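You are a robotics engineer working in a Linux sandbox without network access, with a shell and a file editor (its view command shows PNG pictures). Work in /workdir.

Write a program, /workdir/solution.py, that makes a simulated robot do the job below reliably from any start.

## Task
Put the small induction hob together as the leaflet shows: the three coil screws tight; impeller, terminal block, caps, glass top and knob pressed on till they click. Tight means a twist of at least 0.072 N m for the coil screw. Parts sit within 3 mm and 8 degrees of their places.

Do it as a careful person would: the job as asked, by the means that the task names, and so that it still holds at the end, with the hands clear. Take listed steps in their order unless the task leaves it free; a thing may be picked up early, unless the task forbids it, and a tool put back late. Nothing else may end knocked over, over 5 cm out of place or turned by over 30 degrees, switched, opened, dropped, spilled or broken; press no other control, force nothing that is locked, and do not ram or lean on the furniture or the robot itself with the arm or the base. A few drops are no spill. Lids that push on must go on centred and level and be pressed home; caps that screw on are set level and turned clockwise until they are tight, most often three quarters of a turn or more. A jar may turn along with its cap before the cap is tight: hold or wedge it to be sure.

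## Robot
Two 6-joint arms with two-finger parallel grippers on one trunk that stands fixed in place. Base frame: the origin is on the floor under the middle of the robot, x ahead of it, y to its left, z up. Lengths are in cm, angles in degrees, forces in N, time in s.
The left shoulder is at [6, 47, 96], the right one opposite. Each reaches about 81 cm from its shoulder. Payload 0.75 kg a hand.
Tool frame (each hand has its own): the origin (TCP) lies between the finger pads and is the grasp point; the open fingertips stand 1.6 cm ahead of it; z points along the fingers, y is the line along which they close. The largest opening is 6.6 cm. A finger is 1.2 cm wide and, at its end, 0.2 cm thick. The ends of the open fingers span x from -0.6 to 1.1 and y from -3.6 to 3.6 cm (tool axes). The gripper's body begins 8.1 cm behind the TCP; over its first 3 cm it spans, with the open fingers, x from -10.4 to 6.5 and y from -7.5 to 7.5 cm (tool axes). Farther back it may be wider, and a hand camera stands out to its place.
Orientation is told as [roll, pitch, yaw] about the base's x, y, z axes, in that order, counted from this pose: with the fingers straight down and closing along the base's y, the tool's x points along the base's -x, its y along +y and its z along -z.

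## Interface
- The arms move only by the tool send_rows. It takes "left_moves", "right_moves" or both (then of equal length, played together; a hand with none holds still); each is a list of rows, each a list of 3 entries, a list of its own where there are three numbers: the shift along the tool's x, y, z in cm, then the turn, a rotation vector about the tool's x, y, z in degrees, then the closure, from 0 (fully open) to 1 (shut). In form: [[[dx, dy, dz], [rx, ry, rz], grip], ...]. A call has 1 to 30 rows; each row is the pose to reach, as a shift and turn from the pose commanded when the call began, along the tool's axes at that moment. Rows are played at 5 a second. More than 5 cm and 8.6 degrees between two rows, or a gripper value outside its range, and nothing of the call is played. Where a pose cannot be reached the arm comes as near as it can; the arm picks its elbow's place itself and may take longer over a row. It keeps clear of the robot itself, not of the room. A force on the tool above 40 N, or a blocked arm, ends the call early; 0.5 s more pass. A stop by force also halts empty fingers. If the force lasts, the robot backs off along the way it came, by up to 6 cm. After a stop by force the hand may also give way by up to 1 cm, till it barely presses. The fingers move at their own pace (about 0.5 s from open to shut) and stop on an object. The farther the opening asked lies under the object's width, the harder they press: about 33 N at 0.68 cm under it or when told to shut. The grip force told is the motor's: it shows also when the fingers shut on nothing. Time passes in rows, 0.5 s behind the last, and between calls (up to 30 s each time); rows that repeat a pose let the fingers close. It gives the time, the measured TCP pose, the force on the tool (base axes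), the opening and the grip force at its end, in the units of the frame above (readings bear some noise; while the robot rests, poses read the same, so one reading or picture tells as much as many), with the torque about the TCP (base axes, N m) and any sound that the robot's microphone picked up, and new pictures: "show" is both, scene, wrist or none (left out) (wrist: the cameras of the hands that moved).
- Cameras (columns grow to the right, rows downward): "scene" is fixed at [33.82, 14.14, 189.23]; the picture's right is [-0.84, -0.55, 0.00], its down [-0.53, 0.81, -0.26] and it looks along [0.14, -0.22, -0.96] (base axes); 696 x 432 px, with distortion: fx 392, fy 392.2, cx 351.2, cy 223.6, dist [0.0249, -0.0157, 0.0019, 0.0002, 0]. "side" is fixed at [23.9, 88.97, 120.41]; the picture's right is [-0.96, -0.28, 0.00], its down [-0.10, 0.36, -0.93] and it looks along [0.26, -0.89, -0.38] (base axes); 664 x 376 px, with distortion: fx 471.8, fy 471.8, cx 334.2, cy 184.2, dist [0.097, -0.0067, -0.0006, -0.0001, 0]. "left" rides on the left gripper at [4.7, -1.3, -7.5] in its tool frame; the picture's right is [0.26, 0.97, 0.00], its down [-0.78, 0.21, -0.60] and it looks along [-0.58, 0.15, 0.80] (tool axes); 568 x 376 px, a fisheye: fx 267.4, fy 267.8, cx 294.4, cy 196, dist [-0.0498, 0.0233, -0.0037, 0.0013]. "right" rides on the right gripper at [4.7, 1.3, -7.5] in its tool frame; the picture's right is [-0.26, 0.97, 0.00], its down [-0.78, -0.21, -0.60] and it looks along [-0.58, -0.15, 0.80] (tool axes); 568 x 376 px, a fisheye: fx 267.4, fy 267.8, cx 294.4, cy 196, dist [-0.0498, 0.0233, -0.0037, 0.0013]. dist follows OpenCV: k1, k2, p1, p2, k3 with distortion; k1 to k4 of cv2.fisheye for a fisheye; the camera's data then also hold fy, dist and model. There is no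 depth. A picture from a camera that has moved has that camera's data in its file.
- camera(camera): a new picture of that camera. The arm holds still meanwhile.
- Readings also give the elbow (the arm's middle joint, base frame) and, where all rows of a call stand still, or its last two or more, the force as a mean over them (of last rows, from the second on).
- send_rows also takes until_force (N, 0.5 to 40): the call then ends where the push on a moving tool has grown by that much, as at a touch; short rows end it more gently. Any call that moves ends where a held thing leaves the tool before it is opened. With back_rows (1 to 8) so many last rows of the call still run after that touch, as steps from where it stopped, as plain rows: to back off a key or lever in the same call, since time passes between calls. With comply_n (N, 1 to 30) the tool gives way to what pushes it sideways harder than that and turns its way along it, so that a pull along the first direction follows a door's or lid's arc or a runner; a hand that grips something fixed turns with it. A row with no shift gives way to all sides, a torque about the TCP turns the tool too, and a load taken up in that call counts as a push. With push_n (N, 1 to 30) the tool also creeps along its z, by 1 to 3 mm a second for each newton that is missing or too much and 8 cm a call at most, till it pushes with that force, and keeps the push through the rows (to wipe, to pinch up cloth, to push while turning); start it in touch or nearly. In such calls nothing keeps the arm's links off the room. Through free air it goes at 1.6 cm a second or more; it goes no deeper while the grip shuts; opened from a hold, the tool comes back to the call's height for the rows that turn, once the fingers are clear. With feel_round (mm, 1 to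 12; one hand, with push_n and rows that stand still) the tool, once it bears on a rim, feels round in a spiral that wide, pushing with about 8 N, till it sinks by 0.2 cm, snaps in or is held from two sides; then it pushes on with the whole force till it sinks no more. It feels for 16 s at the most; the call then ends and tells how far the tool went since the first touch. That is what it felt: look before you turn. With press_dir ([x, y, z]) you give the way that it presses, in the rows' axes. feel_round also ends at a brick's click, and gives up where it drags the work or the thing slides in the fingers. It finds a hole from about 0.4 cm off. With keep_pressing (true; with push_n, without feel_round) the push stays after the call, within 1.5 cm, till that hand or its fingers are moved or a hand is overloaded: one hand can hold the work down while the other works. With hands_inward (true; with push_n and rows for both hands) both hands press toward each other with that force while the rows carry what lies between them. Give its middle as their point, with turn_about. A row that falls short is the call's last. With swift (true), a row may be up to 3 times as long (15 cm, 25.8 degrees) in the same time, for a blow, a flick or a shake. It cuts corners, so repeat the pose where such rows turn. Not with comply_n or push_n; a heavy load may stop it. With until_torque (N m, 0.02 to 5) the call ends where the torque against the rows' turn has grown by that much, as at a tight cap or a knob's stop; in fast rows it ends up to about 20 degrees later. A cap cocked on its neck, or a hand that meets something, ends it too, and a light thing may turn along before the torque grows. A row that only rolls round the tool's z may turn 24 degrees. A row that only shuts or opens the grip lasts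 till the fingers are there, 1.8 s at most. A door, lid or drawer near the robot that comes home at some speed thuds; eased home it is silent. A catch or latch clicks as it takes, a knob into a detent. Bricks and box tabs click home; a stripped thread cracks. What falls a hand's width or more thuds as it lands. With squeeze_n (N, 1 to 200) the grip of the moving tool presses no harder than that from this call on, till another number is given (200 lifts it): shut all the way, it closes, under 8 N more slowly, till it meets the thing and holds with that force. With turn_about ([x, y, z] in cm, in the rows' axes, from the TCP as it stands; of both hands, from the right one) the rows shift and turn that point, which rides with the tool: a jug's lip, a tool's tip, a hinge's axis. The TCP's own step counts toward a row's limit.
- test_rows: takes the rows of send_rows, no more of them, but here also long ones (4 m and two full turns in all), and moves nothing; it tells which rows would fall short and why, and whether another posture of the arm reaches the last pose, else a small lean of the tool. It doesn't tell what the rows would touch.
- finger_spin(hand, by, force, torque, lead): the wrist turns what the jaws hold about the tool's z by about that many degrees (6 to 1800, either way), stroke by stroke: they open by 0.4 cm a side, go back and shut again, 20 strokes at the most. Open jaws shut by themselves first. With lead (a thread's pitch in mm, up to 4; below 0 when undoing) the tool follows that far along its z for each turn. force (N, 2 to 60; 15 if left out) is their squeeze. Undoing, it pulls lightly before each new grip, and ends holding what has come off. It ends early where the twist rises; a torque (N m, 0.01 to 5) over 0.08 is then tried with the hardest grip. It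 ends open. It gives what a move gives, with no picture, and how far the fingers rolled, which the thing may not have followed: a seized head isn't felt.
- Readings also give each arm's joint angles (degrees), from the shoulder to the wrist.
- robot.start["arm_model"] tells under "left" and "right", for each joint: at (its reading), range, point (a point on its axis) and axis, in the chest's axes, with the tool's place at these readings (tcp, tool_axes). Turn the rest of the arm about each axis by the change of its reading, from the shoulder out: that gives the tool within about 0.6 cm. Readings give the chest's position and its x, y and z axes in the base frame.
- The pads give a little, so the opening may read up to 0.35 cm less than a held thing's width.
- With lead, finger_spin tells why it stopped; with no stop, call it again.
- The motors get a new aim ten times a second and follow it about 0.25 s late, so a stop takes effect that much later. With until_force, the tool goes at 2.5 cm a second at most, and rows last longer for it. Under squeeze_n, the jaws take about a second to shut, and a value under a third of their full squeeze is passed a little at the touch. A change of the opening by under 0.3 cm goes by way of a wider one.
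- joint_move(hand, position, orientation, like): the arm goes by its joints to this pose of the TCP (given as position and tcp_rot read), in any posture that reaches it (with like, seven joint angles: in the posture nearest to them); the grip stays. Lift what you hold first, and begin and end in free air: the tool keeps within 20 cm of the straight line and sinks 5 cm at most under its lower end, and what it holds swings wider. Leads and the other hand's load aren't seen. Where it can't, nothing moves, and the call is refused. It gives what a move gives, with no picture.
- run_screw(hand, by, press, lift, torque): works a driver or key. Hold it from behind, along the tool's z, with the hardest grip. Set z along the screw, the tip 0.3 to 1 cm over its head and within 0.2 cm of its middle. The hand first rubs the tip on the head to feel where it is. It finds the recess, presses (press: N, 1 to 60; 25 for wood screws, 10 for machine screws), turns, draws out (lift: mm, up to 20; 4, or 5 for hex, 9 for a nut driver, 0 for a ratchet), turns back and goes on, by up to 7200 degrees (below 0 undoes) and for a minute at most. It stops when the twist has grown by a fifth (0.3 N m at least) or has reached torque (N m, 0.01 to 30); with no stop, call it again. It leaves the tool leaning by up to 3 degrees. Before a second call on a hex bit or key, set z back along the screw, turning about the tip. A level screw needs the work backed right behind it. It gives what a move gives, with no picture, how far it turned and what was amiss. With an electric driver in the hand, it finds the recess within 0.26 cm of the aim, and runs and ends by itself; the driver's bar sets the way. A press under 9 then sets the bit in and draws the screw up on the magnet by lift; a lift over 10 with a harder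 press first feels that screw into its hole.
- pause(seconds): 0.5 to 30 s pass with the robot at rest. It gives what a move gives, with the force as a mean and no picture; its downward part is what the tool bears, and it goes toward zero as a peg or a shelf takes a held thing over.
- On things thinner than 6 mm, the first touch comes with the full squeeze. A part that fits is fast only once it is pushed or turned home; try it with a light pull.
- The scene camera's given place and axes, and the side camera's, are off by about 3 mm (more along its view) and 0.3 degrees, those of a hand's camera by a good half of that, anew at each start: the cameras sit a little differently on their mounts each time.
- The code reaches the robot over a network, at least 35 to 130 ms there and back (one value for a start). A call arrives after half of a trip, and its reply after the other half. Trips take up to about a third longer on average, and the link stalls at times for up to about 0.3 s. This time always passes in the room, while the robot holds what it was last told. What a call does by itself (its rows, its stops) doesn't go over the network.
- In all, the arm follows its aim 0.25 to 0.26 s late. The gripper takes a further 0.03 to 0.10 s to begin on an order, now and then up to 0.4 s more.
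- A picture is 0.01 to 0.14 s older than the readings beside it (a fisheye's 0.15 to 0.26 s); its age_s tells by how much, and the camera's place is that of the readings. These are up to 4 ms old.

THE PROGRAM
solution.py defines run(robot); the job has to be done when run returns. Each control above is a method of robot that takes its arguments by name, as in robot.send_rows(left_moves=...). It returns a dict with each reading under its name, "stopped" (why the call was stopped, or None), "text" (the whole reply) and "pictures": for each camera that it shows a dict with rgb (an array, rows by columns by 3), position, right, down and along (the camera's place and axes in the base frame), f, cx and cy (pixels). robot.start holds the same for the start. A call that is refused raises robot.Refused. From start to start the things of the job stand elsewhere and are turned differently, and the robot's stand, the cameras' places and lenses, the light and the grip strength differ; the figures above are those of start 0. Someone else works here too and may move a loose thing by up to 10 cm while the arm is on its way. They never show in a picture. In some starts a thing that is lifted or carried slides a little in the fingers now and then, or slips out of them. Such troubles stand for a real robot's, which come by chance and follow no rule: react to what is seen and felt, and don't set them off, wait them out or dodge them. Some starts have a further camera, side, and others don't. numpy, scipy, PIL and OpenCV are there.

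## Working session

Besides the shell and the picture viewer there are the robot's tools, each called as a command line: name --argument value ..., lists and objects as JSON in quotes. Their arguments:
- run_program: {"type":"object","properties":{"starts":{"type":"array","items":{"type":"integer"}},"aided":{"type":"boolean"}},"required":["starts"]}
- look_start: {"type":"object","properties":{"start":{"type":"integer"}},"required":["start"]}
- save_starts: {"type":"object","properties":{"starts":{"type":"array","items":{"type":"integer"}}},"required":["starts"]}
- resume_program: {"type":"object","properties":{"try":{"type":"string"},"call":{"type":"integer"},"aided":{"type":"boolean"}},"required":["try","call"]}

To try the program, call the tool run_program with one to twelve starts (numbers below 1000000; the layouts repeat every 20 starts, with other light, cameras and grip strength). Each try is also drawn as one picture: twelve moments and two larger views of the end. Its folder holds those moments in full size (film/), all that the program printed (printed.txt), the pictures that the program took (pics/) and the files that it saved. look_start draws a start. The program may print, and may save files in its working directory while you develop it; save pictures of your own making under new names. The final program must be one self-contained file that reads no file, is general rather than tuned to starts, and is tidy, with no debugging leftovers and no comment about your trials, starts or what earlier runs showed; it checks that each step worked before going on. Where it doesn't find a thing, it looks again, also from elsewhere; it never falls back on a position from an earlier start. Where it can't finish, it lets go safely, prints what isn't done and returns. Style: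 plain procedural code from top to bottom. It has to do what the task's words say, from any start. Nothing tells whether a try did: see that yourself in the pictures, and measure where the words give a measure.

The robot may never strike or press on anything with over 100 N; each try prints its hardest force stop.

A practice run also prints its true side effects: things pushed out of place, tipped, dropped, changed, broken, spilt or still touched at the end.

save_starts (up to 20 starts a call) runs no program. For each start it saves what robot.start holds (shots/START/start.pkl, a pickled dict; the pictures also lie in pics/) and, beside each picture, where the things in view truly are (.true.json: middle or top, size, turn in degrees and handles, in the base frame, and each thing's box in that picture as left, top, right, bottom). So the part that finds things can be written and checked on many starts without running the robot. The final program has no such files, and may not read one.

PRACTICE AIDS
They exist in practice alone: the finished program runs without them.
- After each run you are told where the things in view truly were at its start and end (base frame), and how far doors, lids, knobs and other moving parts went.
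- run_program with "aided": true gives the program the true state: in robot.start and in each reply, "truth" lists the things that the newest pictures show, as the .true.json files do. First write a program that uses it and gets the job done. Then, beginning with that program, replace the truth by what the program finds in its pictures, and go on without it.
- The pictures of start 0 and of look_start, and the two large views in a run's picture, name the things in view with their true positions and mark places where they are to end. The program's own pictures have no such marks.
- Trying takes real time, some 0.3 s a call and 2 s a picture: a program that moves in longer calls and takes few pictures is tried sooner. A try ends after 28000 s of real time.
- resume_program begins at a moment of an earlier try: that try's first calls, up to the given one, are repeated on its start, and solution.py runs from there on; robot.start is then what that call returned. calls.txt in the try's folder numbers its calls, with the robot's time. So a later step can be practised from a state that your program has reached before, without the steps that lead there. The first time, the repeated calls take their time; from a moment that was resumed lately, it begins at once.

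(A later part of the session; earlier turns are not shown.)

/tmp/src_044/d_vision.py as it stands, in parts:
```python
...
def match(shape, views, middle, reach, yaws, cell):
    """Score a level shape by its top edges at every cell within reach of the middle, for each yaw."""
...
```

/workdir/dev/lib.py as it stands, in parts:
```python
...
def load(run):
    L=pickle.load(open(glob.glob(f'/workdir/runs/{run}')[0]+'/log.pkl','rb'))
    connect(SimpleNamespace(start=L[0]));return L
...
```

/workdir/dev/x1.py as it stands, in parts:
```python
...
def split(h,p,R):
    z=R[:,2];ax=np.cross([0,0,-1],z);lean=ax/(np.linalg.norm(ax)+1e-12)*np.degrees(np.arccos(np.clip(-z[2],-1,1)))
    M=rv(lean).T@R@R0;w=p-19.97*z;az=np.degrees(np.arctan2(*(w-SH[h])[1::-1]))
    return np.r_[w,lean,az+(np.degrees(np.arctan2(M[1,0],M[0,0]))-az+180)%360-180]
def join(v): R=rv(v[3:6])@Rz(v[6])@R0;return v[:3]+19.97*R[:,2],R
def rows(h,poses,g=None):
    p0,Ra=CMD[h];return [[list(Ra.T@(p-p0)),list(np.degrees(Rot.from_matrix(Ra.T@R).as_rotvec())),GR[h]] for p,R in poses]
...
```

run_program --starts '[6,15,16,19,20,21,22,23,24,25]' --aided true

```text
start 6: the program ran to its end; ended at 484 s after 227 calls; force stops 0; side effects: none; picture: runs/048_start6/film.png
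truly, at the start (base frame, cm): cooling fan frame middle [69.8, -41.5, 76.0], turned -90.0 degrees; green power module middle [49.8, -23.5, 77.1], turned -90.0 degrees; key and display strip middle [39.8, -1.5, 78.1], turned -90.0 degrees; touch key spring middle [52.8, -34.5, 76.0], turned -90.0 degrees; touch key spring middle [52.8, -39.0, 76.0], turned -90.0 degrees; air baffle middle [46.8, -41.5, 76.3], turned -90.0 degrees; induction coil middle [65.4, -25.5, 76.8], turned -90.0 degrees; sensor holder middle [52.8, -43.5, 75.9], turned -90.0 degrees; heat sensor middle [40.8, -32.5, 76.0], turned -90.0 degrees; fan impeller middle [60.3, -41.5, 75.9], turned -90.0 degrees; red retaining cap middle [39.8, 15.0, 75.8], turned -90.0 degrees; red retaining cap middle [39.8, 19.4, 75.8], turned -90.0 degrees; red retaining cap middle [39.8, 23.8, 75.8], turned -90.0 degrees; red retaining cap middle [39.8, 28.2, 75.8], turned -90.0 degrees; mains terminal block middle [46.8, -34.0, 76.0], turned -90.0 degrees; coil screw middle [40.8, -21.5, 75.8], turned -90.0 degrees
truly, at the end (base frame, cm): cooling fan frame middle [69.8, -41.5, 76.0], turned -90.0 degrees; green power module middle [49.8, -23.5, 77.1], turned -90.0 degrees; key and display strip middle [39.8, -1.5, 78.1], turned -90.0 degrees; touch key spring middle [52.8, -34.5, 76.0], turned -90.0 degrees; touch key spring middle [52.8, -39.0, 76.0], turned -90.0 degrees; air baffle middle [46.8, -41.5, 76.3], turned -90.0 degrees; induction coil middle [65.4, -25.5, 76.8], turned -90.0 degrees; sensor holder middle [52.8, -43.5, 75.9], turned -90.0 degrees; heat sensor middle [40.8, -32.5, 76.0], turned -90.0 degrees; fan impeller middle [60.3, -41.5, 75.9], turned -90.0 degrees; red retaining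 cap middle [39.8, 15.0, 75.8], turned -90.0 degrees; red retaining cap middle [39.8, 19.4, 75.8], turned -90.0 degrees; red retaining cap middle [39.8, 23.8, 75.8], turned -90.0 degrees; red retaining cap middle [39.8, 28.2, 75.8], turned -90.0 degrees; mains terminal block middle [46.8, -34.0, 76.0], turned -90.0 degrees; glass hob top middle [62.3, 36.8, 76.1], turned -90.0 degrees
Could not slide the glass top aside: the glass top is not where it was.
Could not fit the terminal block: no hold on the base.
Could not fit the terminal block: no hold on the base.
Could not fit the terminal block: no hold on the base.
Could not fit the terminal block: no hold on the base.

start 15: the program ran to its end; ended at 1839 s after 1116 calls; force stops 0; side effects: none; picture: runs/048_start15/film.png
truly, at the start (base frame, cm): cooling fan frame middle [69.8, -41.5, 76.0], turned -90.0 degrees; green power module middle [49.8, -23.5, 77.1], turned -90.0 degrees; key and display strip middle [39.8, -1.5, 78.1], turned -90.0 degrees; touch key spring middle [52.8, -34.5, 76.0], turned -90.0 degrees; touch key spring middle [52.8, -39.0, 76.0], turned -90.0 degrees; air baffle middle [46.8, -41.5, 76.3], turned -90.0 degrees; induction coil middle [65.4, -25.5, 76.8], turned -90.0 degrees; sensor holder middle [52.8, -43.5, 75.9], turned -90.0 degrees; heat sensor middle [40.8, -32.5, 76.0], turned -90.0 degrees; fan impeller middle [60.3, -41.5, 75.9], turned -90.0 degrees; red retaining cap middle [39.8, 15.0, 75.8], turned -90.0 degrees; red retaining cap middle [39.8, 19.4, 75.8], turned -90.0 degrees; red retaining cap middle [39.8, 23.8, 75.8], turned -90.0 degrees; red retaining cap middle [39.8, 28.2, 75.8], turned -90.0 degrees; mains terminal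 block middle [46.8, -34.0, 76.0], turned -90.0 degrees; coil screw middle [40.8, -17.5, 75.8], turned -90.0 degrees
truly, at the end (base frame, cm): cooling fan frame middle [47.1, 17.5, 77.2], turned 90.0 degrees; green power module middle [51.1, 6.2, 77.6], turned 90.0 degrees; key and display strip middle [68.1, 9.9, 81.1], turned 90.0 degrees; air baffle middle [53.8, 17.5, 77.5], turned 90.0 degrees; induction coil middle [52.7, 10.1, 79.4], turned 90.0 degrees; sensor holder middle [52.8, -43.5, 75.9], turned -90.0 degrees; heat sensor middle [40.8, -32.5, 76.0], turned -90.0 degrees; fan impeller middle [47.0, 17.5, 77.9], turned -135.0 degrees; red retaining cap middle [68.0, 2.3, 80.0], turned 104.0 degrees; red retaining cap middle [68.1, 17.7, 80.0], turned 57.0 degrees; red retaining cap middle [48.3, 12.0, 77.5], turned -2.0 degrees; red retaining cap middle [53.8, 0.5, 77.5], turned 10.0 degrees; mains terminal block middle [44.0, 3.1, 77.3], turned 90.0 degrees; coil screw middle [45.8, 10.1, 79.4], turned 177.0 degrees; glass hob top middle [59.1, 36.1, 76.5], turned -90.0 degrees; power knob middle [40.8, -39.0, 76.0], turned -90.0 degrees
Could not tighten a screw: row 1 steps farther than a row can; nothing moved.
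Could not tighten a screw: the screwdriver has shifted in the hand.
Could not tighten a screw: the screwdriver has shifted in the hand.
Could not tighten a screw: the screwdriver has shifted in the hand.

start 16: the program did not end by itself; ended at 106 s after 56 calls; force stops 0; side effects: none; picture: runs/048_start16/film.png
truly, at the start (base frame, cm): cooling fan frame middle [69.8, -41.5, 76.0], turned -90.0 degrees; green power module middle [49.8, -23.5, 77.1], turned -90.0 degrees; key and display strip middle [39.8, -1.5, 78.1], turned -90.0 degrees; touch key spring middle [52.8, -34.5, 76.0], turned -90.0 degrees; touch key spring middle [52.8, -39.0, 76.0], turned -90.0 degrees; air baffle middle [46.8, -41.5, 76.3], turned -90.0 degrees; induction coil middle [65.4, -25.5, 76.8], turned -90.0 degrees; sensor holder middle [52.8, -43.5, 75.9], turned -90.0 degrees; heat sensor middle [40.8, -32.5, 76.0], turned -90.0 degrees; fan impeller middle [60.3, -41.5, 75.9], turned -90.0 degrees; red retaining cap middle [39.8, 15.0, 75.8], turned -90.0 degrees; red retaining cap middle [39.8, 19.4, 75.8], turned -90.0 degrees; red retaining cap middle [39.8, 23.8, 75.8], turned -90.0 degrees; red retaining cap middle [39.8, 28.2, 75.8], turned -90.0 degrees; mains terminal block middle [46.8, -34.0, 76.0], turned -90.0 degrees; coil screw middle [40.8, -17.5, 75.8], turned -90.0 degrees
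truly, at the end (base frame, cm): cooling fan frame middle [69.8, -41.5, 76.0], turned -90.0 degrees; green power module middle [49.8, -23.5, 77.1], turned -90.0 degrees; key and display strip middle [39.8, -1.5, 78.1], turned -90.0 degrees; touch key spring middle [52.8, -34.5, 76.0], turned -90.0 degrees; touch key spring middle [52.8, -39.0, 76.0], turned -90.0 degrees; air baffle middle [46.8, -41.5, 76.3], turned -90.0 degrees; induction coil middle [65.4, -25.5, 76.8], turned -90.0 degrees; sensor holder middle [52.8, -43.5, 75.9], turned -90.0 degrees; heat sensor middle [40.8, -32.5, 76.0], turned -90.0 degrees; fan impeller middle [60.3, -41.5, 75.9], turned -90.0 degrees; red retaining cap middle [39.8, 15.0, 75.8], turned -90.0 degrees; red retaining cap middle [39.8, 19.4, 75.8], turned -90.0 degrees; red retaining cap middle [39.8, 23.8, 75.8], turned -90.0 degrees; red retaining cap middle [39.8, 28.2, 75.8], turned -90.0 degrees; mains terminal block middle [46.8, -34.0, 76.0], turned -90.0 degrees; coil screw middle [40.8, -21.5, 75.8], turned -90.0 degrees

start 19: the program ran to its end; ended at 1725 s after 1124 calls; force stops 0; side effects: none; picture: runs/048_start19/film.png
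truly, at the start (base frame, cm): cooling fan frame middle [69.8, -41.5, 76.0], turned -90.0 degrees; green power module middle [49.8, -23.5, 77.1], turned -90.0 degrees; key and display strip middle [39.8, -1.5, 78.1], turned -90.0 degrees; touch key spring middle [52.8, -34.5, 76.0], turned -90.0 degrees; touch key spring middle [52.8, -39.0, 76.0], turned -90.0 degrees; air baffle middle [46.8, -41.5, 76.3], turned -90.0 degrees; induction coil middle [65.4, -25.5, 76.8], turned -90.0 degrees; sensor holder middle [52.8, -43.5, 75.9], turned -90.0 degrees; heat sensor middle [40.8, -32.5, 76.0], turned -90.0 degrees; fan impeller middle [60.3, -41.5, 75.9], turned -90.0 degrees; red retaining cap middle [39.8, 15.0, 75.8], turned -90.0 degrees; red retaining cap middle [39.8, 19.4, 75.8], turned -90.0 degrees; red retaining cap middle [39.8, 23.8, 75.8], turned -90.0 degrees; red retaining cap middle [39.8, 28.2, 75.8], turned -90.0 degrees; mains terminal block middle [46.8, -34.0, 76.0], turned -90.0 degrees; coil screw middle [40.8, -17.5, 75.8], turned -90.0 degrees
truly, at the end (base frame, cm): cooling fan frame middle [61.6, 7.9, 77.2], turned -1.0 degrees; green power module middle [50.3, 4.0, 77.6], turned -1.0 degrees; key and display strip middle [53.9, -13.1, 81.1], turned -1.0 degrees; air baffle middle [61.5, 1.2, 77.5], turned -1.0 degrees; induction coil middle [54.0, 2.2, 79.4], turned -1.0 degrees; sensor holder middle [52.8, -43.5, 75.9], turned -90.0 degrees; heat sensor middle [40.8, -32.5, 76.0], turned -90.0 degrees; fan impeller middle [61.6, 7.9, 77.9], turned 134.0 degrees; red retaining cap middle [46.2, -13.0, 80.0], turned -14.0 degrees; red retaining cap middle [61.6, -13.2, 80.0], turned -31.0 degrees; red retaining cap middle [56.0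, 6.7, 77.5], turned -91.0 degrees; red retaining cap middle [44.5, 1.2, 77.5], turned -90.0 degrees; mains terminal block middle [47.1, 11.0, 77.3], turned -1.0 degrees; coil screw middle [41.0, -21.4, 75.9], turned -82.0 degrees; coil screw middle [40.8, -25.5, 75.8], turned -90.0 degrees; glass hob top middle [58.9, 35.8, 76.5], turned -90.0 degrees
Could not fit the cap: the cap is not where it was.
Could not fit the screw: the screw does not sit right.
Could not fit the screw: the screw does not go in.
Could not fit the screw: the screw is not seen in the hand.
Could not fit the screw: the screw is not where it was.

start 20: the program ran to its end; ended at 2315 s after 1412 calls; force stops 0; side effects: none; picture: runs/048_start20/film.png
truly, at the start (base frame, cm): cooling fan frame middle [69.8, -41.5, 76.0], turned -90.0 degrees; green power module middle [49.8, -23.5, 77.1], turned -90.0 degrees; key and display strip middle [39.8, -1.5, 78.1], turned -90.0 degrees; touch key spring middle [52.8, -34.5, 76.0], turned -90.0 degrees; touch key spring middle [52.8, -39.0, 76.0], turned -90.0 degrees; air baffle middle [46.8, -41.5, 76.3], turned -90.0 degrees; induction coil middle [65.4, -25.5, 76.8], turned -90.0 degrees; sensor holder middle [52.8, -43.5, 75.9], turned -90.0 degrees; heat sensor middle [40.8, -32.5, 76.0], turned -90.0 degrees; fan impeller middle [60.3, -41.5, 75.9], turned -90.0 degrees; red retaining cap middle [39.8, 15.0, 75.8], turned -90.0 degrees; red retaining cap middle [39.8, 19.4, 75.8], turned -90.0 degrees; red retaining cap middle [39.8, 23.8, 75.8], turned -90.0 degrees; red retaining cap middle [39.8, 28.2, 75.8], turned -90.0 degrees; mains terminal block middle [46.8, -34.0, 76.0], turned -90.0 degrees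; coil screw middle [40.8, -17.5, 75.8], turned -90.0 degrees
truly, at the end (base frame, cm): cooling fan frame middle [47.3, 18.4, 77.2], turned 91.0 degrees; green power module middle [51.5, 7.1, 77.6], turned 91.0 degrees; key and display strip middle [68.4, 11.1, 81.1], turned 91.0 degrees; touch key spring middle [68.5, 5.6, 80.2], turned 12.0 degrees; touch key spring middle [68.5, 8.2, 80.2], turned 31.0 degrees; air baffle middle [54.1, 18.5, 77.5], turned 91.0 degrees; induction coil middle [53.1, 11.0, 79.4], turned 91.0 degrees; sensor holder middle [52.8, -43.5, 75.9], turned -90.0 degrees; heat sensor middle [40.8, -32.5, 76.0], turned -90.0 degrees; fan impeller middle [47.3, 18.4, 77.9], turned -135.0 degrees; red retaining cap middle [68.5, 3.4, 80.0], turned 105.0 degrees; red retaining cap middle [68.4, 18.8, 80.0], turned 60.0 degrees; red retaining cap middle [48.6, 12.9, 77.5], turned -2.0 degrees; red retaining cap middle [54.3, 1.5, 77.5], turned 8.0 degrees; mains terminal block middle [44.5, 3.9, 77.3], turned 90.0 degrees; coil screw middle [58.2, 4.1, 79.4], turned 1.0 degrees
Could not fit the terminal block: the terminal block is not where it was.
Could not fit the key strip: the fingers landed on the key strip.
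Could not fit the cap: the cap does not go in.
Could not tighten a screw: the screwdriver has shifted in the hand.
Could not tighten a screw: the screwdriver has shifted in the hand.
Could not tighten a screw: the screwdriver has shifted in the hand.
Could not tighten a screw: the screwdriver has shifted in the hand.

start 21: the program ran to its end; ended at 1835 s after 1006 calls; force stops 0; side effects: none; picture: runs/048_start21/film.png
truly, at the start (base frame, cm): cooling fan frame middle [69.8, -41.5, 76.0], turned -90.0 degrees; green power module middle [49.8, -23.5, 77.1], turned -90.0 degrees; key and display strip middle [39.8, -1.5, 78.1], turned -90.0 degrees; touch key spring middle [52.8, -34.5, 76.0], turned -90.0 degrees; touch key spring middle [52.8, -39.0, 76.0], turned -90.0 degrees; air baffle middle [46.8, -41.5, 76.3], turned -90.0 degrees; induction coil middle [65.4, -25.5, 76.8], turned -90.0 degrees; sensor holder middle [52.8, -43.5, 75.9], turned -90.0 degrees; heat sensor middle [40.8, -32.5, 76.0], turned -90.0 degrees; fan impeller middle [60.3, -41.5, 75.9], turned -90.0 degrees; red retaining cap middle [39.8, 15.0, 75.8], turned -90.0 degrees; red retaining cap middle [39.8, 19.4, 75.8], turned -90.0 degrees; red retaining cap middle [39.8, 23.8, 75.8], turned -90.0 degrees; red retaining cap middle [39.8, 28.2, 75.8], turned -90.0 degrees; mains terminal block middle [46.8, -34.0, 76.0], turned -90.0 degrees; coil screw middle [40.8, -17.5, 75.8], turned -90.0 degrees
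truly, at the end (base frame, cm): cooling fan frame middle [61.8, 7.3, 77.2], turned 0.0 degrees; green power module middle [50.5, 3.4, 77.6], turned 0.0 degrees; key and display strip middle [54.2, -13.6, 81.1], turned 0.0 degrees; touch key spring middle [48.7, -13.6, 80.2], turned -61.0 degrees; touch key spring middle [51.3, -13.5, 80.2], turned -75.0 degrees; air baffle middle [61.8, 0.6, 77.5], turned 0.0 degrees; induction coil middle [54.1, 1.9, 79.6], turned -1.0 degrees; sensor holder middle [52.8, -43.5, 75.9], turned -90.0 degrees; heat sensor middle [40.8, -32.5, 76.0], turned -90.0 degrees; fan impeller middle [61.8, 7.4, 77.9], turned 136.0 degrees; red retaining cap middle [46.4, -13.6, 80.0], turned 16.0 degrees; red retaining cap middle [61.8, -13.7, 80.0], turned -31.0 degrees; red retaining cap middle [56.2, 6.1, 77.5], turned -93.0 degrees; red retaining cap middle [44.7, 0.6, 77.5], turned -75.0 degrees; mains terminal block middle [47.3, 10.4, 77.3], turned 0.0 degrees; coil screw middle [40.8, -17.5, 75.8], turned -90.0 degrees
Could not slide the glass top aside: the glass top is not where it was.
Could not fit the coil: the coil does not sit right.
Could not fit the coil: the coil is nowhere to be seen.
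Could not fit the coil: the coil is nowhere to be seen.
Could not fit the coil: the coil is nowhere to be seen.

start 22: the program ran to its end; ended at 2133 s after 1302 calls; force stops 0; side effects: none; picture: runs/048_start22/film.png
truly, at the start (base frame, cm): cooling fan frame middle [69.8, -41.5, 76.0], turned -90.0 degrees; green power module middle [49.8, -23.5, 77.1], turned -90.0 degrees; key and display strip middle [39.8, -1.5, 78.1], turned -90.0 degrees; touch key spring middle [52.8, -34.5, 76.0], turned -90.0 degrees; touch key spring middle [52.8, -39.0, 76.0], turned -90.0 degrees; air baffle middle [46.8, -41.5, 76.3], turned -90.0 degrees; induction coil middle [65.4, -25.5, 76.8], turned -90.0 degrees; sensor holder middle [52.8, -43.5, 75.9], turned -90.0 degrees; heat sensor middle [40.8, -32.5, 76.0], turned -90.0 degrees; fan impeller middle [60.3, -41.5, 75.9], turned -90.0 degrees; red retaining cap middle [39.8, 15.0, 75.8], turned -90.0 degrees; red retaining cap middle [39.8, 19.4, 75.8], turned -90.0 degrees; red retaining cap middle [39.8, 23.8, 75.8], turned -90.0 degrees; red retaining cap middle [39.8, 28.2, 75.8], turned -90.0 degrees; mains terminal block middle [46.8, -34.0, 76.0], turned -90.0 degrees; coil screw middle [40.8, -17.5, 75.8], turned -90.0 degrees
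truly, at the end (base frame, cm): cooling fan frame middle [47.3, 17.5, 77.2], turned 90.0 degrees; green power module middle [51.5, 6.3, 77.6], turned 90.0 degrees; key and display strip middle [68.4, 10.2, 81.1], turned 91.0 degrees; air baffle middle [54.1, 17.6, 77.5], turned 90.0 degrees; induction coil middle [53.1, 10.1, 79.4], turned 90.0 degrees; sensor holder middle [52.8, -43.5, 75.9], turned -90.0 degrees; heat sensor middle [40.8, -32.5, 76.0], turned -90.0 degrees; fan impeller middle [47.3, 17.5, 77.9], turned -134.0 degrees; red retaining cap middle [68.5, 2.6, 80.0], turned 102.0 degrees; red retaining cap middle [68.4, 18.0, 80.0], turned 58.0 degrees; red retaining cap middle [48.6, 12.0, 77.5], turned -4.0 degrees; red retaining cap middle [54.3, 0.6, 77.5], turned 13.0 degrees; mains terminal block middle [44.5, 3.1, 77.3], turned 90.0 degrees; coil screw middle [46.1, 10.1, 78.9], turned -31.0 degrees; glass hob top middle [59.0, 36.3, 76.5], turned -90.0 degrees; power knob middle [40.8, -39.0, 76.0], turned -90.0 degrees
Could not tighten a screw: the screwdriver has shifted in the hand.
Could not tighten a screw: stopped in row 5 (left hand): the held thing left the tool; the commanded pose is now the measured one.
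Could not tighten a screw: row 1 steps farther than a row can; nothing moved.
Could not tighten a screw: row 1 steps farther than a row can; nothing moved.

start 23: the program ran to its end; ended at 1939 s after 1162 calls; force stops 0; side effects: none; picture: runs/048_start23/film.png
truly, at the start (base frame, cm): cooling fan frame middle [69.8, -41.5, 76.0], turned -90.0 degrees; green power module middle [49.8, -23.5, 77.1], turned -90.0 degrees; key and display strip middle [39.8, -1.5, 78.1], turned -90.0 degrees; touch key spring middle [52.8, -34.5, 76.0], turned -90.0 degrees; touch key spring middle [52.8, -39.0, 76.0], turned -90.0 degrees; air baffle middle [46.8, -41.5, 76.3], turned -90.0 degrees; induction coil middle [65.4, -25.5, 76.8], turned -90.0 degrees; sensor holder middle [52.8, -43.5, 75.9], turned -90.0 degrees; heat sensor middle [40.8, -32.5, 76.0], turned -90.0 degrees; fan impeller middle [60.3, -41.5, 75.9], turned -90.0 degrees; red retaining cap middle [39.8, 15.0, 75.8], turned -90.0 degrees; red retaining cap middle [39.8, 19.4, 75.8], turned -90.0 degrees; red retaining cap middle [39.8, 23.8, 75.8], turned -90.0 degrees; red retaining cap middle [39.8, 28.2, 75.8], turned -90.0 degrees; mains terminal block middle [46.8, -34.0, 76.0], turned -90.0 degrees; coil screw middle [40.8, -17.5, 75.8], turned -90.0 degrees
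truly, at the end (base frame, cm): cooling fan frame middle [47.4, 16.8, 77.2], turned 93.0 degrees; green power module middle [52.0, 5.7, 77.6], turned 93.0 degrees; key and display strip middle [68.7, 10.3, 81.1], turned 92.0 degrees; air baffle middle [54.1, 17.1, 77.5], turned 93.0 degrees; induction coil middle [53.4, 9.6, 79.4], turned 93.0 degrees; sensor holder middle [52.6, -43.5, 75.9], turned -90.0 degrees; heat sensor middle [40.7, -32.5, 76.0], turned -90.0 degrees; fan impeller middle [47.3, 16.8, 77.9], turned -140.0 degrees; red retaining cap middle [69.1, 2.6, 80.0], turned 107.0 degrees; red retaining cap middle [68.4, 18.0, 80.0], turned 62.0 degrees; red retaining cap middle [48.9, 11.3, 77.5], turned 1.0 degrees; red retaining cap middle [55.0, 0.2, 77.5], turned 13.0 degrees; mains terminal block middle [45.1, 2.2, 77.3], turned 92.0 degrees; glass hob top middle [59.2, 35.8, 76.5], turned -90.0 degrees; power knob middle [40.7, -39.0, 76.0], turned -90.0 degrees; stubby screwdriver middle [40.7, 37.5, 76.8], turned -94.0 degrees
Could not tighten a screw: stopped in row 1 (left hand): the held thing left the tool; the commanded pose is now the measured one.
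Could not tighten a screw: row 1 steps farther than a row can; nothing moved.
Could not tighten a screw: the screwdriver has shifted in the hand.
Could not tighten a screw: row 1 steps farther than a row can; nothing moved.

start 24: the program ran to its end; ended at 1926 s after 1153 calls; force stops 0; side effects: none; picture: runs/048_start24/film.png
truly, at the start (base frame, cm): cooling fan frame middle [69.8, -41.5, 76.0], turned -90.0 degrees; green power module middle [49.8, -23.5, 77.1], turned -90.0 degrees; key and display strip middle [39.8, -1.5, 78.1], turned -90.0 degrees; touch key spring middle [52.8, -34.5, 76.0], turned -90.0 degrees; touch key spring middle [52.8, -39.0, 76.0], turned -90.0 degrees; air baffle middle [46.8, -41.5, 76.3], turned -90.0 degrees; induction coil middle [65.4, -25.5, 76.8], turned -90.0 degrees; sensor holder middle [52.8, -43.5, 75.9], turned -90.0 degrees; heat sensor middle [40.8, -32.5, 76.0], turned -90.0 degrees; fan impeller middle [60.3, -41.5, 75.9], turned -90.0 degrees; red retaining cap middle [39.8, 15.0, 75.8], turned -90.0 degrees; red retaining cap middle [39.8, 19.4, 75.8], turned -90.0 degrees; red retaining cap middle [39.8, 23.8, 75.8], turned -90.0 degrees; red retaining cap middle [39.8, 28.2, 75.8], turned -90.0 degrees; mains terminal block middle [46.8, -34.0, 76.0], turned -90.0 degrees; coil screw middle [40.8, -17.5, 75.8], turned -90.0 degrees
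truly, at the end (base frame, cm): cooling fan frame middle [47.2, 17.4, 77.2], turned 90.0 degrees; green power module middle [51.3, 6.2, 77.6], turned 90.0 degrees; key and display strip middle [68.2, 10.0, 81.1], turned 90.0 degrees; touch key spring middle [68.2, 4.5, 80.2], turned 30.0 degrees; touch key spring middle [68.2, 7.1, 80.2], turned 15.0 degrees; air baffle middle [53.9, 17.5, 77.5], turned 90.0 degrees; induction coil middle [52.9, 9.9, 79.4], turned 90.0 degrees; sensor holder middle [52.8, -43.5, 75.9], turned -90.0 degrees; heat sensor middle [40.8, -32.5, 76.0], turned -90.0 degrees; fan impeller middle [47.1, 17.4, 77.9], turned -134.0 degrees; red retaining cap middle [68.3, 2.3, 80.0], turned 105.0 degrees; red retaining cap middle [68.2, 17.7, 80.0], turned 60.0 degrees; red retaining cap middle [48.4, 11.8, 77.5], turned -4.0 degrees; red retaining cap middle [54.1, 0.5, 77.5], turned 14.0 degrees; mains terminal block middle [44.3, 2.9, 77.3], turned 90.0 degrees; coil screw middle [45.9, 9.9, 79.4], turned -177.0 degrees
Could not tighten a screw: the screwdriver has shifted in the hand.
Could not tighten a screw: the screwdriver has shifted in the hand.
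Could not tighten a screw: row 1 steps farther than a row can; nothing moved.
Could not tighten a screw: row 1 steps farther than a row can; nothing moved.

start 25: the program ran to its end; ended at 2273 s after 1431 calls; force stops 0; side effects: none; picture: runs/048_start25/film.png
truly, at the start (base frame, cm): cooling fan frame middle [69.8, -41.5, 76.0], turned -90.0 degrees; green power module middle [49.8, -23.5, 77.1], turned -90.0 degrees; key and display strip middle [39.8, -1.5, 78.1], turned -90.0 degrees; touch key spring middle [52.8, -34.5, 76.0], turned -90.0 degrees; touch key spring middle [52.8, -39.0, 76.0], turned -90.0 degrees; air baffle middle [46.8, -41.5, 76.3], turned -90.0 degrees; induction coil middle [65.4, -25.5, 76.8], turned -90.0 degrees; sensor holder middle [52.8, -43.5, 75.9], turned -90.0 degrees; heat sensor middle [40.8, -32.5, 76.0], turned -90.0 degrees; fan impeller middle [60.3, -41.5, 75.9], turned -90.0 degrees; red retaining cap middle [39.8, 15.0, 75.8], turned -90.0 degrees; red retaining cap middle [39.8, 19.4, 75.8], turned -90.0 degrees; red retaining cap middle [39.8, 23.8, 75.8], turned -90.0 degrees; red retaining cap middle [39.8, 28.2, 75.8], turned -90.0 degrees; mains terminal block middle [46.8, -34.0, 76.0], turned -90.0 degrees; coil screw middle [40.8, -17.5, 75.8], turned -90.0 degrees
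truly, at the end (base frame, cm): cooling fan frame middle [47.3, 17.1, 77.2], turned 91.0 degrees; green power module middle [51.5, 5.8, 77.6], turned 91.0 degrees; key and display strip middle [68.5, 9.8, 81.1], turned 90.0 degrees; touch key spring middle [68.5, 4.2, 80.2], turned 31.0 degrees; touch key spring middle [68.5, 6.8, 80.2], turned 15.0 degrees; air baffle middle [54.1, 17.1, 77.5], turned 90.0 degrees; induction coil middle [53.1, 9.6, 79.4], turned 91.0 degrees; sensor holder middle [52.8, -43.5, 75.9], turned -90.0 degrees; heat sensor middle [40.8, -32.5, 76.0], turned -90.0 degrees; fan impeller middle [47.3, 17.1, 77.9], turned -149.0 degrees; red retaining cap middle [68.5, 2.1, 80.0], turned 106.0 degrees; red retaining cap middle [68.3, 17.5, 80.0], turned 61.0 degrees; red retaining cap middle [48.6, 11.5, 77.5], turned -3.0 degrees; red retaining cap middle [54.3, 0.2, 77.5], turned 8.0 degrees; mains terminal block middle [44.5, 2.6, 77.3], turned 90.0 degrees; coil screw middle [58.2, 2.8, 79.4], turned 1.0 degrees
Could not fit the impeller: the impeller is not where it was.
Could not fit the cap: the cap does not go in.
Could not tighten a screw: the screwdriver has shifted in the hand.
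Could not tighten a screw: row 1 steps farther than a row can; nothing moved.
Could not tighten a screw: the screwdriver has shifted in the hand.
Could not tighten a screw: row 1 steps farther than a row can; nothing moved.
```

```bash
cd /workdir; tail -5 runs/048_start16/printed.txt; tail -3 runs/048_start16/notes.txt | cut -c1-200; ls runs/048_start16; dmesg 2>/dev/null | tail -5; free -m; cat > dev/sum.py <<'E'
# sum.py RUN:start... : the parts with anything odd
import sys,glob,re
num=lambda s:[float(x) for x in re.findall(r'-?\d+\.?\d*',s)]
F=lambda v:','.join(f'{x:.2f}'.replace('0.','.') for x in v)
ALL='all' in sys.argv
for f in sorted(glob.glob('/workdir/runs/'+sys.argv[1].replace(':','_start'))):
  out='';rows=[];odd=False;last=''
  for l in open(f+'/notes.txt'):
    m=re.match(r'(\d+) c(\d+) v(-?\d+) (.*)',l)
    if not m: continue
    t,c,v,s=m.groups();n=num(s)
    if s.startswith(('----','lying')):
        if (odd or ALL) and 'lying' not in out: rows.append(out)
        out=f'{t} v{v} {last} '+(' '.join(w[:5] for w in s.split()[1:]) if s[0]=='-' else 'lying');odd=False;nl=0
    elif s.startswith('closed'): out+=' g'+F(n[:3])
    elif s.startswith('in hand'): out+=' h'+F(n[:1])+('!'+F(n[1:6:2]) if n[7]>.12 else '');odd|=n[7]>.12
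    elif s.startswith('room') and n[0]<-.05: out+=' R'+F(n[:1])
    elif s.startswith('lowered'): out+=' L'+F(n[1:4])+f' F{n[6]:.0f}';nl+=1;odd|=nl>2
    elif s.startswith('press') and n[-1]==1: out+=f' P{n[0]:.0f}'
    elif s.startswith('refit'): out+=' r'+F([n[0],max(map(abs,n[1:4]))])
    elif s.startswith('confirm') and (n[0]<.6 or max(map(abs,n[1:3]))>.25): out+=' C'+F(n[:3])
    elif s.startswith('STATE'): last=f'[{s.split()[1]} c{c}]'
    elif s.startswith(('DOUBT','SETBACK')): out+=' '+s[:60];odd=True
  if (odd or ALL) and 'lying' not in out: rows.append(out)
  print('==',f[-7:],last);print('\n'.join(rows))
E
python dev/sum.py '048:*'
```

```text
105 c56 v24 find glass top [0.76 0.69] [58.84 27.31 75.4 ]
calls.txt
film
film.png
notes.txt
pics
printed.txt
rgb.bin
solution.py
               total        used        free      shared  buff/cache   available
Mem:            3984         375        3470          13         372        3609
Swap:              0           0           0
== start15 [t18 c822]

== start16 

== start19 [t15 c735]
899 v83 [t11 c556] cap left 0 0.09 r.26,.07 SETBACK the cap is not where it was
1183 v114 [t15 c735] screw right 14 1.03 r.69,.04 g.02,.07,-.01 h.56 h.55 L.01,.00,-.02 F10 r.19,.11 SETBACK the screw does not sit right
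1288 v130 [t15 c735] screw right 14 0.99 r.77,.02 g.15,.01,-.03 h.56 h.56 L.11,.13,.50 F7 L.12,.10,.48 F7 L.13,.01,.49 F7 L.01,.13,.45 F10 h.60 h.65 L.13,.13,.44 F7 L-.01,.17,.45 F6 L.12,.16,.45 F6 L.03,.16,.46 F2 h.65 h.62 L.04,.10,.44 F6 L.11,.11,.47 F10 L.12,.11,.44 F9 L.15,.14,.46 F6 h.64 h.68 L.09,.12,.60 F5 L.09,.24,.54 F7 L.09,.15,.55 F6 L.34,.26,.51 F8 L.06,.05,.49 F8 SETBACK the screw does not go in
1533 v151 [t15 c735] screw right 14 0.99 r.70,.04 g-.06,-.01,-.05 h.53 h.54 L.08,.13,.51 F5 L-.09,.18,.49 F9 L.11,.08,.48 F6 L.06,.09,.46 F6 h.55 h.65 L.09,.10,1.10 F8 L.09,.12,1.09 F6 L.17,.15,1.07 F4 L.14,.08,1.11 F9 h.25 L.21,.17,.23 F7 SETBACK the screw is not seen in the hand
1706 v169 [t15 c735] screw right 14 0.98 r.39,.39 SETBACK the screw is not where it was
== start20 [t18 c1140]
258 v33 [t2 c70] termi block right 8 1.07 r.32,.37 SETBACK the terminal block is not where it was
734 v76 [t7 c380] key strip left 14 1.1 r.87,.06 SETBACK the fingers landed on the key strip
1074 v109 [t11 c644] cap left 0 0.04 r.92,.02 g.06,-.05,.01 h.74!-.05,-.63,-.34 h.77 R-.10 L.06,-.09,.34 F7 L.04,-.13,.34 F7 L-.00,-.05,.33 F8 L-.02,-.05,.34 F6 h.79 h.80 R-.07 L.08,-.12,.37 F6 L.07,-.08,.36 F6 L.05,-.08,.36 F7 L.05,-.08,.38 F7 h.85 h.78 R-.10 L-.02,-.14,.39 F6 L-.01,-.12,.43 F7 L-.05,-.11,.41 F8 L-.10,-.07,.44 F8 h.82 h.85 R-.11 L-.08,-.19,.45 F8 L-.16,-.16,.47 F9 L-.05,-.23,.47 F10 L-.09,-.18,.46 F8 L-.00,-.01,.46 F7 SETBACK the cap does not go in
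== start21 [t14 c711]
 C.26,.49,.30 SETBACK the glass top is not where it was
515 v56 [t4 c274] air baffl right 14 1.28 r.85,.01 g-.03,.02,-.01 h.54 h.67 L.16,.21,1.46 F6 L.09,.04,1.46 F7 L.13,.16,1.45 F7 L.09,.05,.29 F6 r.92,.03
1156 v108 [t14 c711] coil right 35 4.59 r.78,.03 g-.06,-.02,-.12 h.77 h.77 L.06,.02,.23 F6 r.79,.29 SETBACK the coil does not sit right SETBACK the coil is nowhere to be seen SETBACK the coil is nowhere to be seen SETBACK the coil is nowhere to be seen
== start22 [t18 c853]

== start23 [t18 c873]

== start24 [t18 c848]

== start25 [t18 c1131]
460 v49 [t5 c274] impel right 0 0.07 r.15,.37 SETBACK the impeller is not where it was
958 v96 [t11 c599] cap left 0 0.04 r.95,.01 g.07,-.10,-.04 h.78!-.02,-.49,.31 h.81 R-.08 L.04,-.04,.26 F7 L.07,-.04,.25 F7 L.04,-.05,.27 F6 L.06,-.06,.27 F9 h.81 h.88 R-.07 L.09,-.09,.27 F8 L.09,-.09,.28 F6 L.04,-.08,.28 F8 L.05,.00,.28 F8 h.83 h.85 R-.07 L.13,-.03,.33 F10 L.06,-.05,.30 F8 L.09,-.05,.31 F8 L-.05,-.12,.30 F12 h.77 h.90 R-.07 L.14,-.01,.30 F8 L.14,-.04,.33 F7 L-.15,-.13,.32 F7 L.07,.03,.32 F7 L.06,-.06,.31 F8 SETBACK the cap does not go in
1247 v117 [t11 c599] cap left 0 0.04 r.93,.03 g.04,-.06,.13 h.84!-.04,-.41,-.00 h.89 L.05,-.09,.16 F7 P8 r.84,.07
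== _start6 [t2 c106]
 C.24,-.23,.22 SETBACK the glass top is not where it was SETBACK no hold on the base SETBACK no hold on the base SETBACK no hold on the base SETBACK no hold on the base
```

```bash
cd /workdir && cat > dev/drv.py <<'E'
# drv.py RUN:start : the driver's story
import sys,glob,re
num=lambda s:[float(x) for x in re.findall(r'-?\d+\.?\d*',s)]
F=lambda v,k=2:','.join(f'{x:.{k}f}'.replace('0.','.') if abs(x)<1 else f'{x:.{k}f}' for x in v)
for f in sorted(glob.glob('/workdir/runs/'+sys.argv[1].replace(':','_start'))):
  out=''
  for l in open(f+'/notes.txt'):
    m=re.match(r'(\d+) c(\d+) v(-?\d+) (.*)',l)
    if not m: continue
    t,c,v,s=m.groups();n=num(s)
    if s.startswith('lying'): out+=f'\n{t} c{c} v{v} ly{F(n[:1])}'
    elif s.startswith('driver'): out+=f' | v{v} d{F(n[:1])} {F(n[1:4],1)} b{F(n[4:5],1)}'
    elif s.startswith('touch'): out+=f' T{F(n[:1])} {F(n[1:3],1)} F{n[6]:.0f}'
    elif s.startswith('rolled'): out+=f' R{s.split()[1][0]}{s.split()[2][0]}{n[0]:.0f} {F(n[1:4],1)} F{n[6]:.0f}'
    elif s.startswith('STATE') and out: out+=f' [{s.split()[1]} c{c}]'
    elif s.startswith('SETBACK') and out: out+=' X:'+s[8:40]
  if out: print('==',f[-7:],out)
E
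python dev/drv.py '048:*'
```

```text
== start15 
1334 c866 v122 ly.79 | v123 d.52 -.7,.3,7.7 b-.0 | v124 d.62 -.7,.3,7.7 b.0 T4.88 .0,-.0 F7
1402 c902 v125 ly.76 X:row 1 steps farther than a row c
1484 c940 v138 ly.79 | v139 d.49 -1.6,.0,7.7 b-.1 | v140 d.55 -2.0,.1,7.5 b-.1
1550 c973 v141 ly.75 X:the screwdriver has shifted in t
1630 c1011 v154 ly.77 | v155 d.40 -.4,-.0,7.8 b-.1 | v156 d.50 -1.1,.1,7.7 b-.0
1695 c1044 v157 ly.77 X:the screwdriver has shifted in t
1775 c1082 v170 ly.79 | v171 d.39 .0,-.2,7.9 b.4 | v172 d.34 -.1,-.3,7.8 b.4
1839 c1115 v173 ly.78 X:the screwdriver has shifted in t
== start20 
1858 c1184 v171 ly.84 | v172 d.30 -.4,.0,7.8 b-.2
1908 c1212 v173 ly.84 X:the screwdriver has shifted in t
1987 c1250 v186 ly.86 | v187 d.48 -1.2,.1,7.7 b-.0 | v188 d.67 -1.6,.1,7.5 b-.1
2052 c1282 v189 ly.85 X:the screwdriver has shifted in t
2134 c1320 v202 ly.85 | v203 d.34 .0,-.0,7.8 b.0
2185 c1349 v204 ly.84 X:the screwdriver has shifted in t
2268 c1387 v217 ly.84 | v218 d.34 -.0,.1,7.7 b-.1
2315 c1412 v219 ly.82 X:the screwdriver has shifted in t
== start22 
1406 c896 v126 ly.85 | v127 d.40 -.8,.0,7.7 b-.2 | v128 d.46 -1.7,.0,7.5 b-.2
1470 c927 v129 ly.86 X:the screwdriver has shifted in t
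1554 c965 v142 ly.86 X:stopped in row 5 (left hand): th
1653 c1014 v155 ly.84 | v156 d.60 -.7,.2,7.6 b-.2 | v157 d.67 -.7,.3,7.6 b-.2 T4.59 .1,-.1 F8
1728 c1056 v158 ly.85 X:row 1 steps farther than a row c
1809 c1094 v171 ly.84 | v172 d.60 -.2,.3,7.6 b-.0 | v173 d.64 -.3,.3,7.6 b-.1 T4.59 .1,-.2 F6 RFF133 -.2,-.0,-.1 F6 | v174 d.68 -.3,.3,7.6 b-.1 T4.38 -.1,-.1 F7 RFF132 -.2,-.1,-.1 F2 | v175 d.66 -.3,.2,7.5 b-.1 T4.43 .1,-.1 F6 RFF133 -.9,-.8,-.7 F2 | v176 d.63 -.1,-.1,7.5 b-.1 T4.66 .0,-.1 F6 RFF132 -.1,.0,-.1 F6 | v177 d.63 -.1,-.1,7.4 b-.1 T4.62 .0,-.1 F6 RFF132 -.2,.0,-.3 F0 | v178 d.65 -.1,-.1,7.4 b-.1 T4.56 .1,-.1 F8 RFF132 -.3,.0,-.4 F6 | v179 d.64 .0,-.1,7.4 b-.1 T4.35 .1,-.1 F6 RFF132 -.6,-.5,-.6 F5 | v180 d.65 -.0,-.1,7.4 b-.1 T4.43 .1,-.1 F6 RFF132 -.7,-.4,-.6 F2 | v181 d.66 -.1,-.1,7.4 b-.1 T4.55 .1,-.1 F11 RFF132 -.2,.1,-.3 F6 | v182 d.61 -.1,-.2,7.4 b-.1 T4.22 .0,.1 F7 RFF133 -.0,.1,-.1 F6 | v183 d.65 -.3,-.2,7.4 b-.1 T4.41 .1,-.1 F10 RFF132 -.2,.1,-.3 F5 | v184 d.66 -.2,-.2,7.4 b-.1 T4.00 .1,-.1 F7 RFT71 -.3,-.0,-.2 F5 | v185 d.66 -.2,-.1,7.3 b-.1 T4.29 .0,-.2 F11 RTF-2 -.2,-.4,-.4 F4 | v186 d.63 -.6,-.1,7.3 b-.1 T4.06 .1,.1 F7
2133 c1300 v187 ly.84 X:row 1 steps farther than a row c
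== start23 
1459 c916 v126 ly.87 X:stopped in row 1 (left hand): th
1556 c965 v139 ly.87 | v140 d.37 .1,-.0,7.8 b.2 | v141 d.48 .7,-.2,7.8 b.5 T2.94 -.1,-.0 F-0
1636 c1011 v142 ly.87 X:row 1 steps farther than a row c
1719 c1049 v155 ly.87 | v156 d.36 -1.0,-.0,7.7 b-.3 | v157 d.39 -1.0,-.0,7.7 b-.4
1784 c1081 v158 ly.88 X:the screwdriver has shifted in t
1865 c1119 v171 ly.87 | v172 d.63 -.6,.2,7.7 b.1 | v173 d.70 -.6,.2,7.7 b.1 T4.61 .1,-.0 F6
1939 c1160 v174 ly.86 X:row 1 steps farther than a row c
== start24 
1410 c892 v126 ly.88 | v127 d.44 .0,-.0,7.8 b-.0 | v128 d.47 -.9,.1,7.7 b-.0
1472 c922 v129 ly.86 X:the screwdriver has shifted in t
1552 c960 v142 ly.88 | v143 d.47 .1,.1,7.7 b-.1 | v144 d.55 -.9,.2,7.5 b-.1
1614 c990 v145 ly.88 X:the screwdriver has shifted in t
1695 c1028 v158 ly.88 | v159 d.46 .6,.1,7.8 b.1 | v160 d.56 -.5,.2,7.7 b.1 T4.83 .0,.0 F8
1769 c1069 v161 ly.86 X:row 1 steps farther than a row c
1850 c1107 v174 ly.88 | v175 d.43 -.1,.1,7.8 b-.1 | v176 d.53 -.7,.3,7.7 b-.0 T4.45 .3,-.0 F6
1926 c1151 v177 ly.88 X:row 1 steps farther than a row c
== start25 
1765 c1174 v158 ly.87 | v159 d.47 .1,-.1,7.8 b.0 | v160 d.50 -.9,-.1,7.7 b.0
1827 c1205 v161 ly.88 X:the screwdriver has shifted in t
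1906 c1243 v174 ly.87 | v175 d.52 .1,-.0,7.8 b.1 | v176 d.51 -.8,-.0,7.7 b.1 T4.77 .1,-.1 F8
1976 c1282 v177 ly.87 X:row 1 steps farther than a row c
2056 c1320 v190 ly.88 | v191 d.41 -.6,-.1,7.8 b-.1 | v192 d.52 -1.1,-.0,7.6 b.1
2120 c1352 v193 ly.86 X:the screwdriver has shifted in t
2202 c1390 v206 ly.87 | v207 d.51 .2,.1,7.8 b-.0 | v208 d.58 -.8,.2,7.7 b-.0 T4.81 .0,-.1 F6
2273 c1429 v209 ly.86 X:row 1 steps farther than a row c
```

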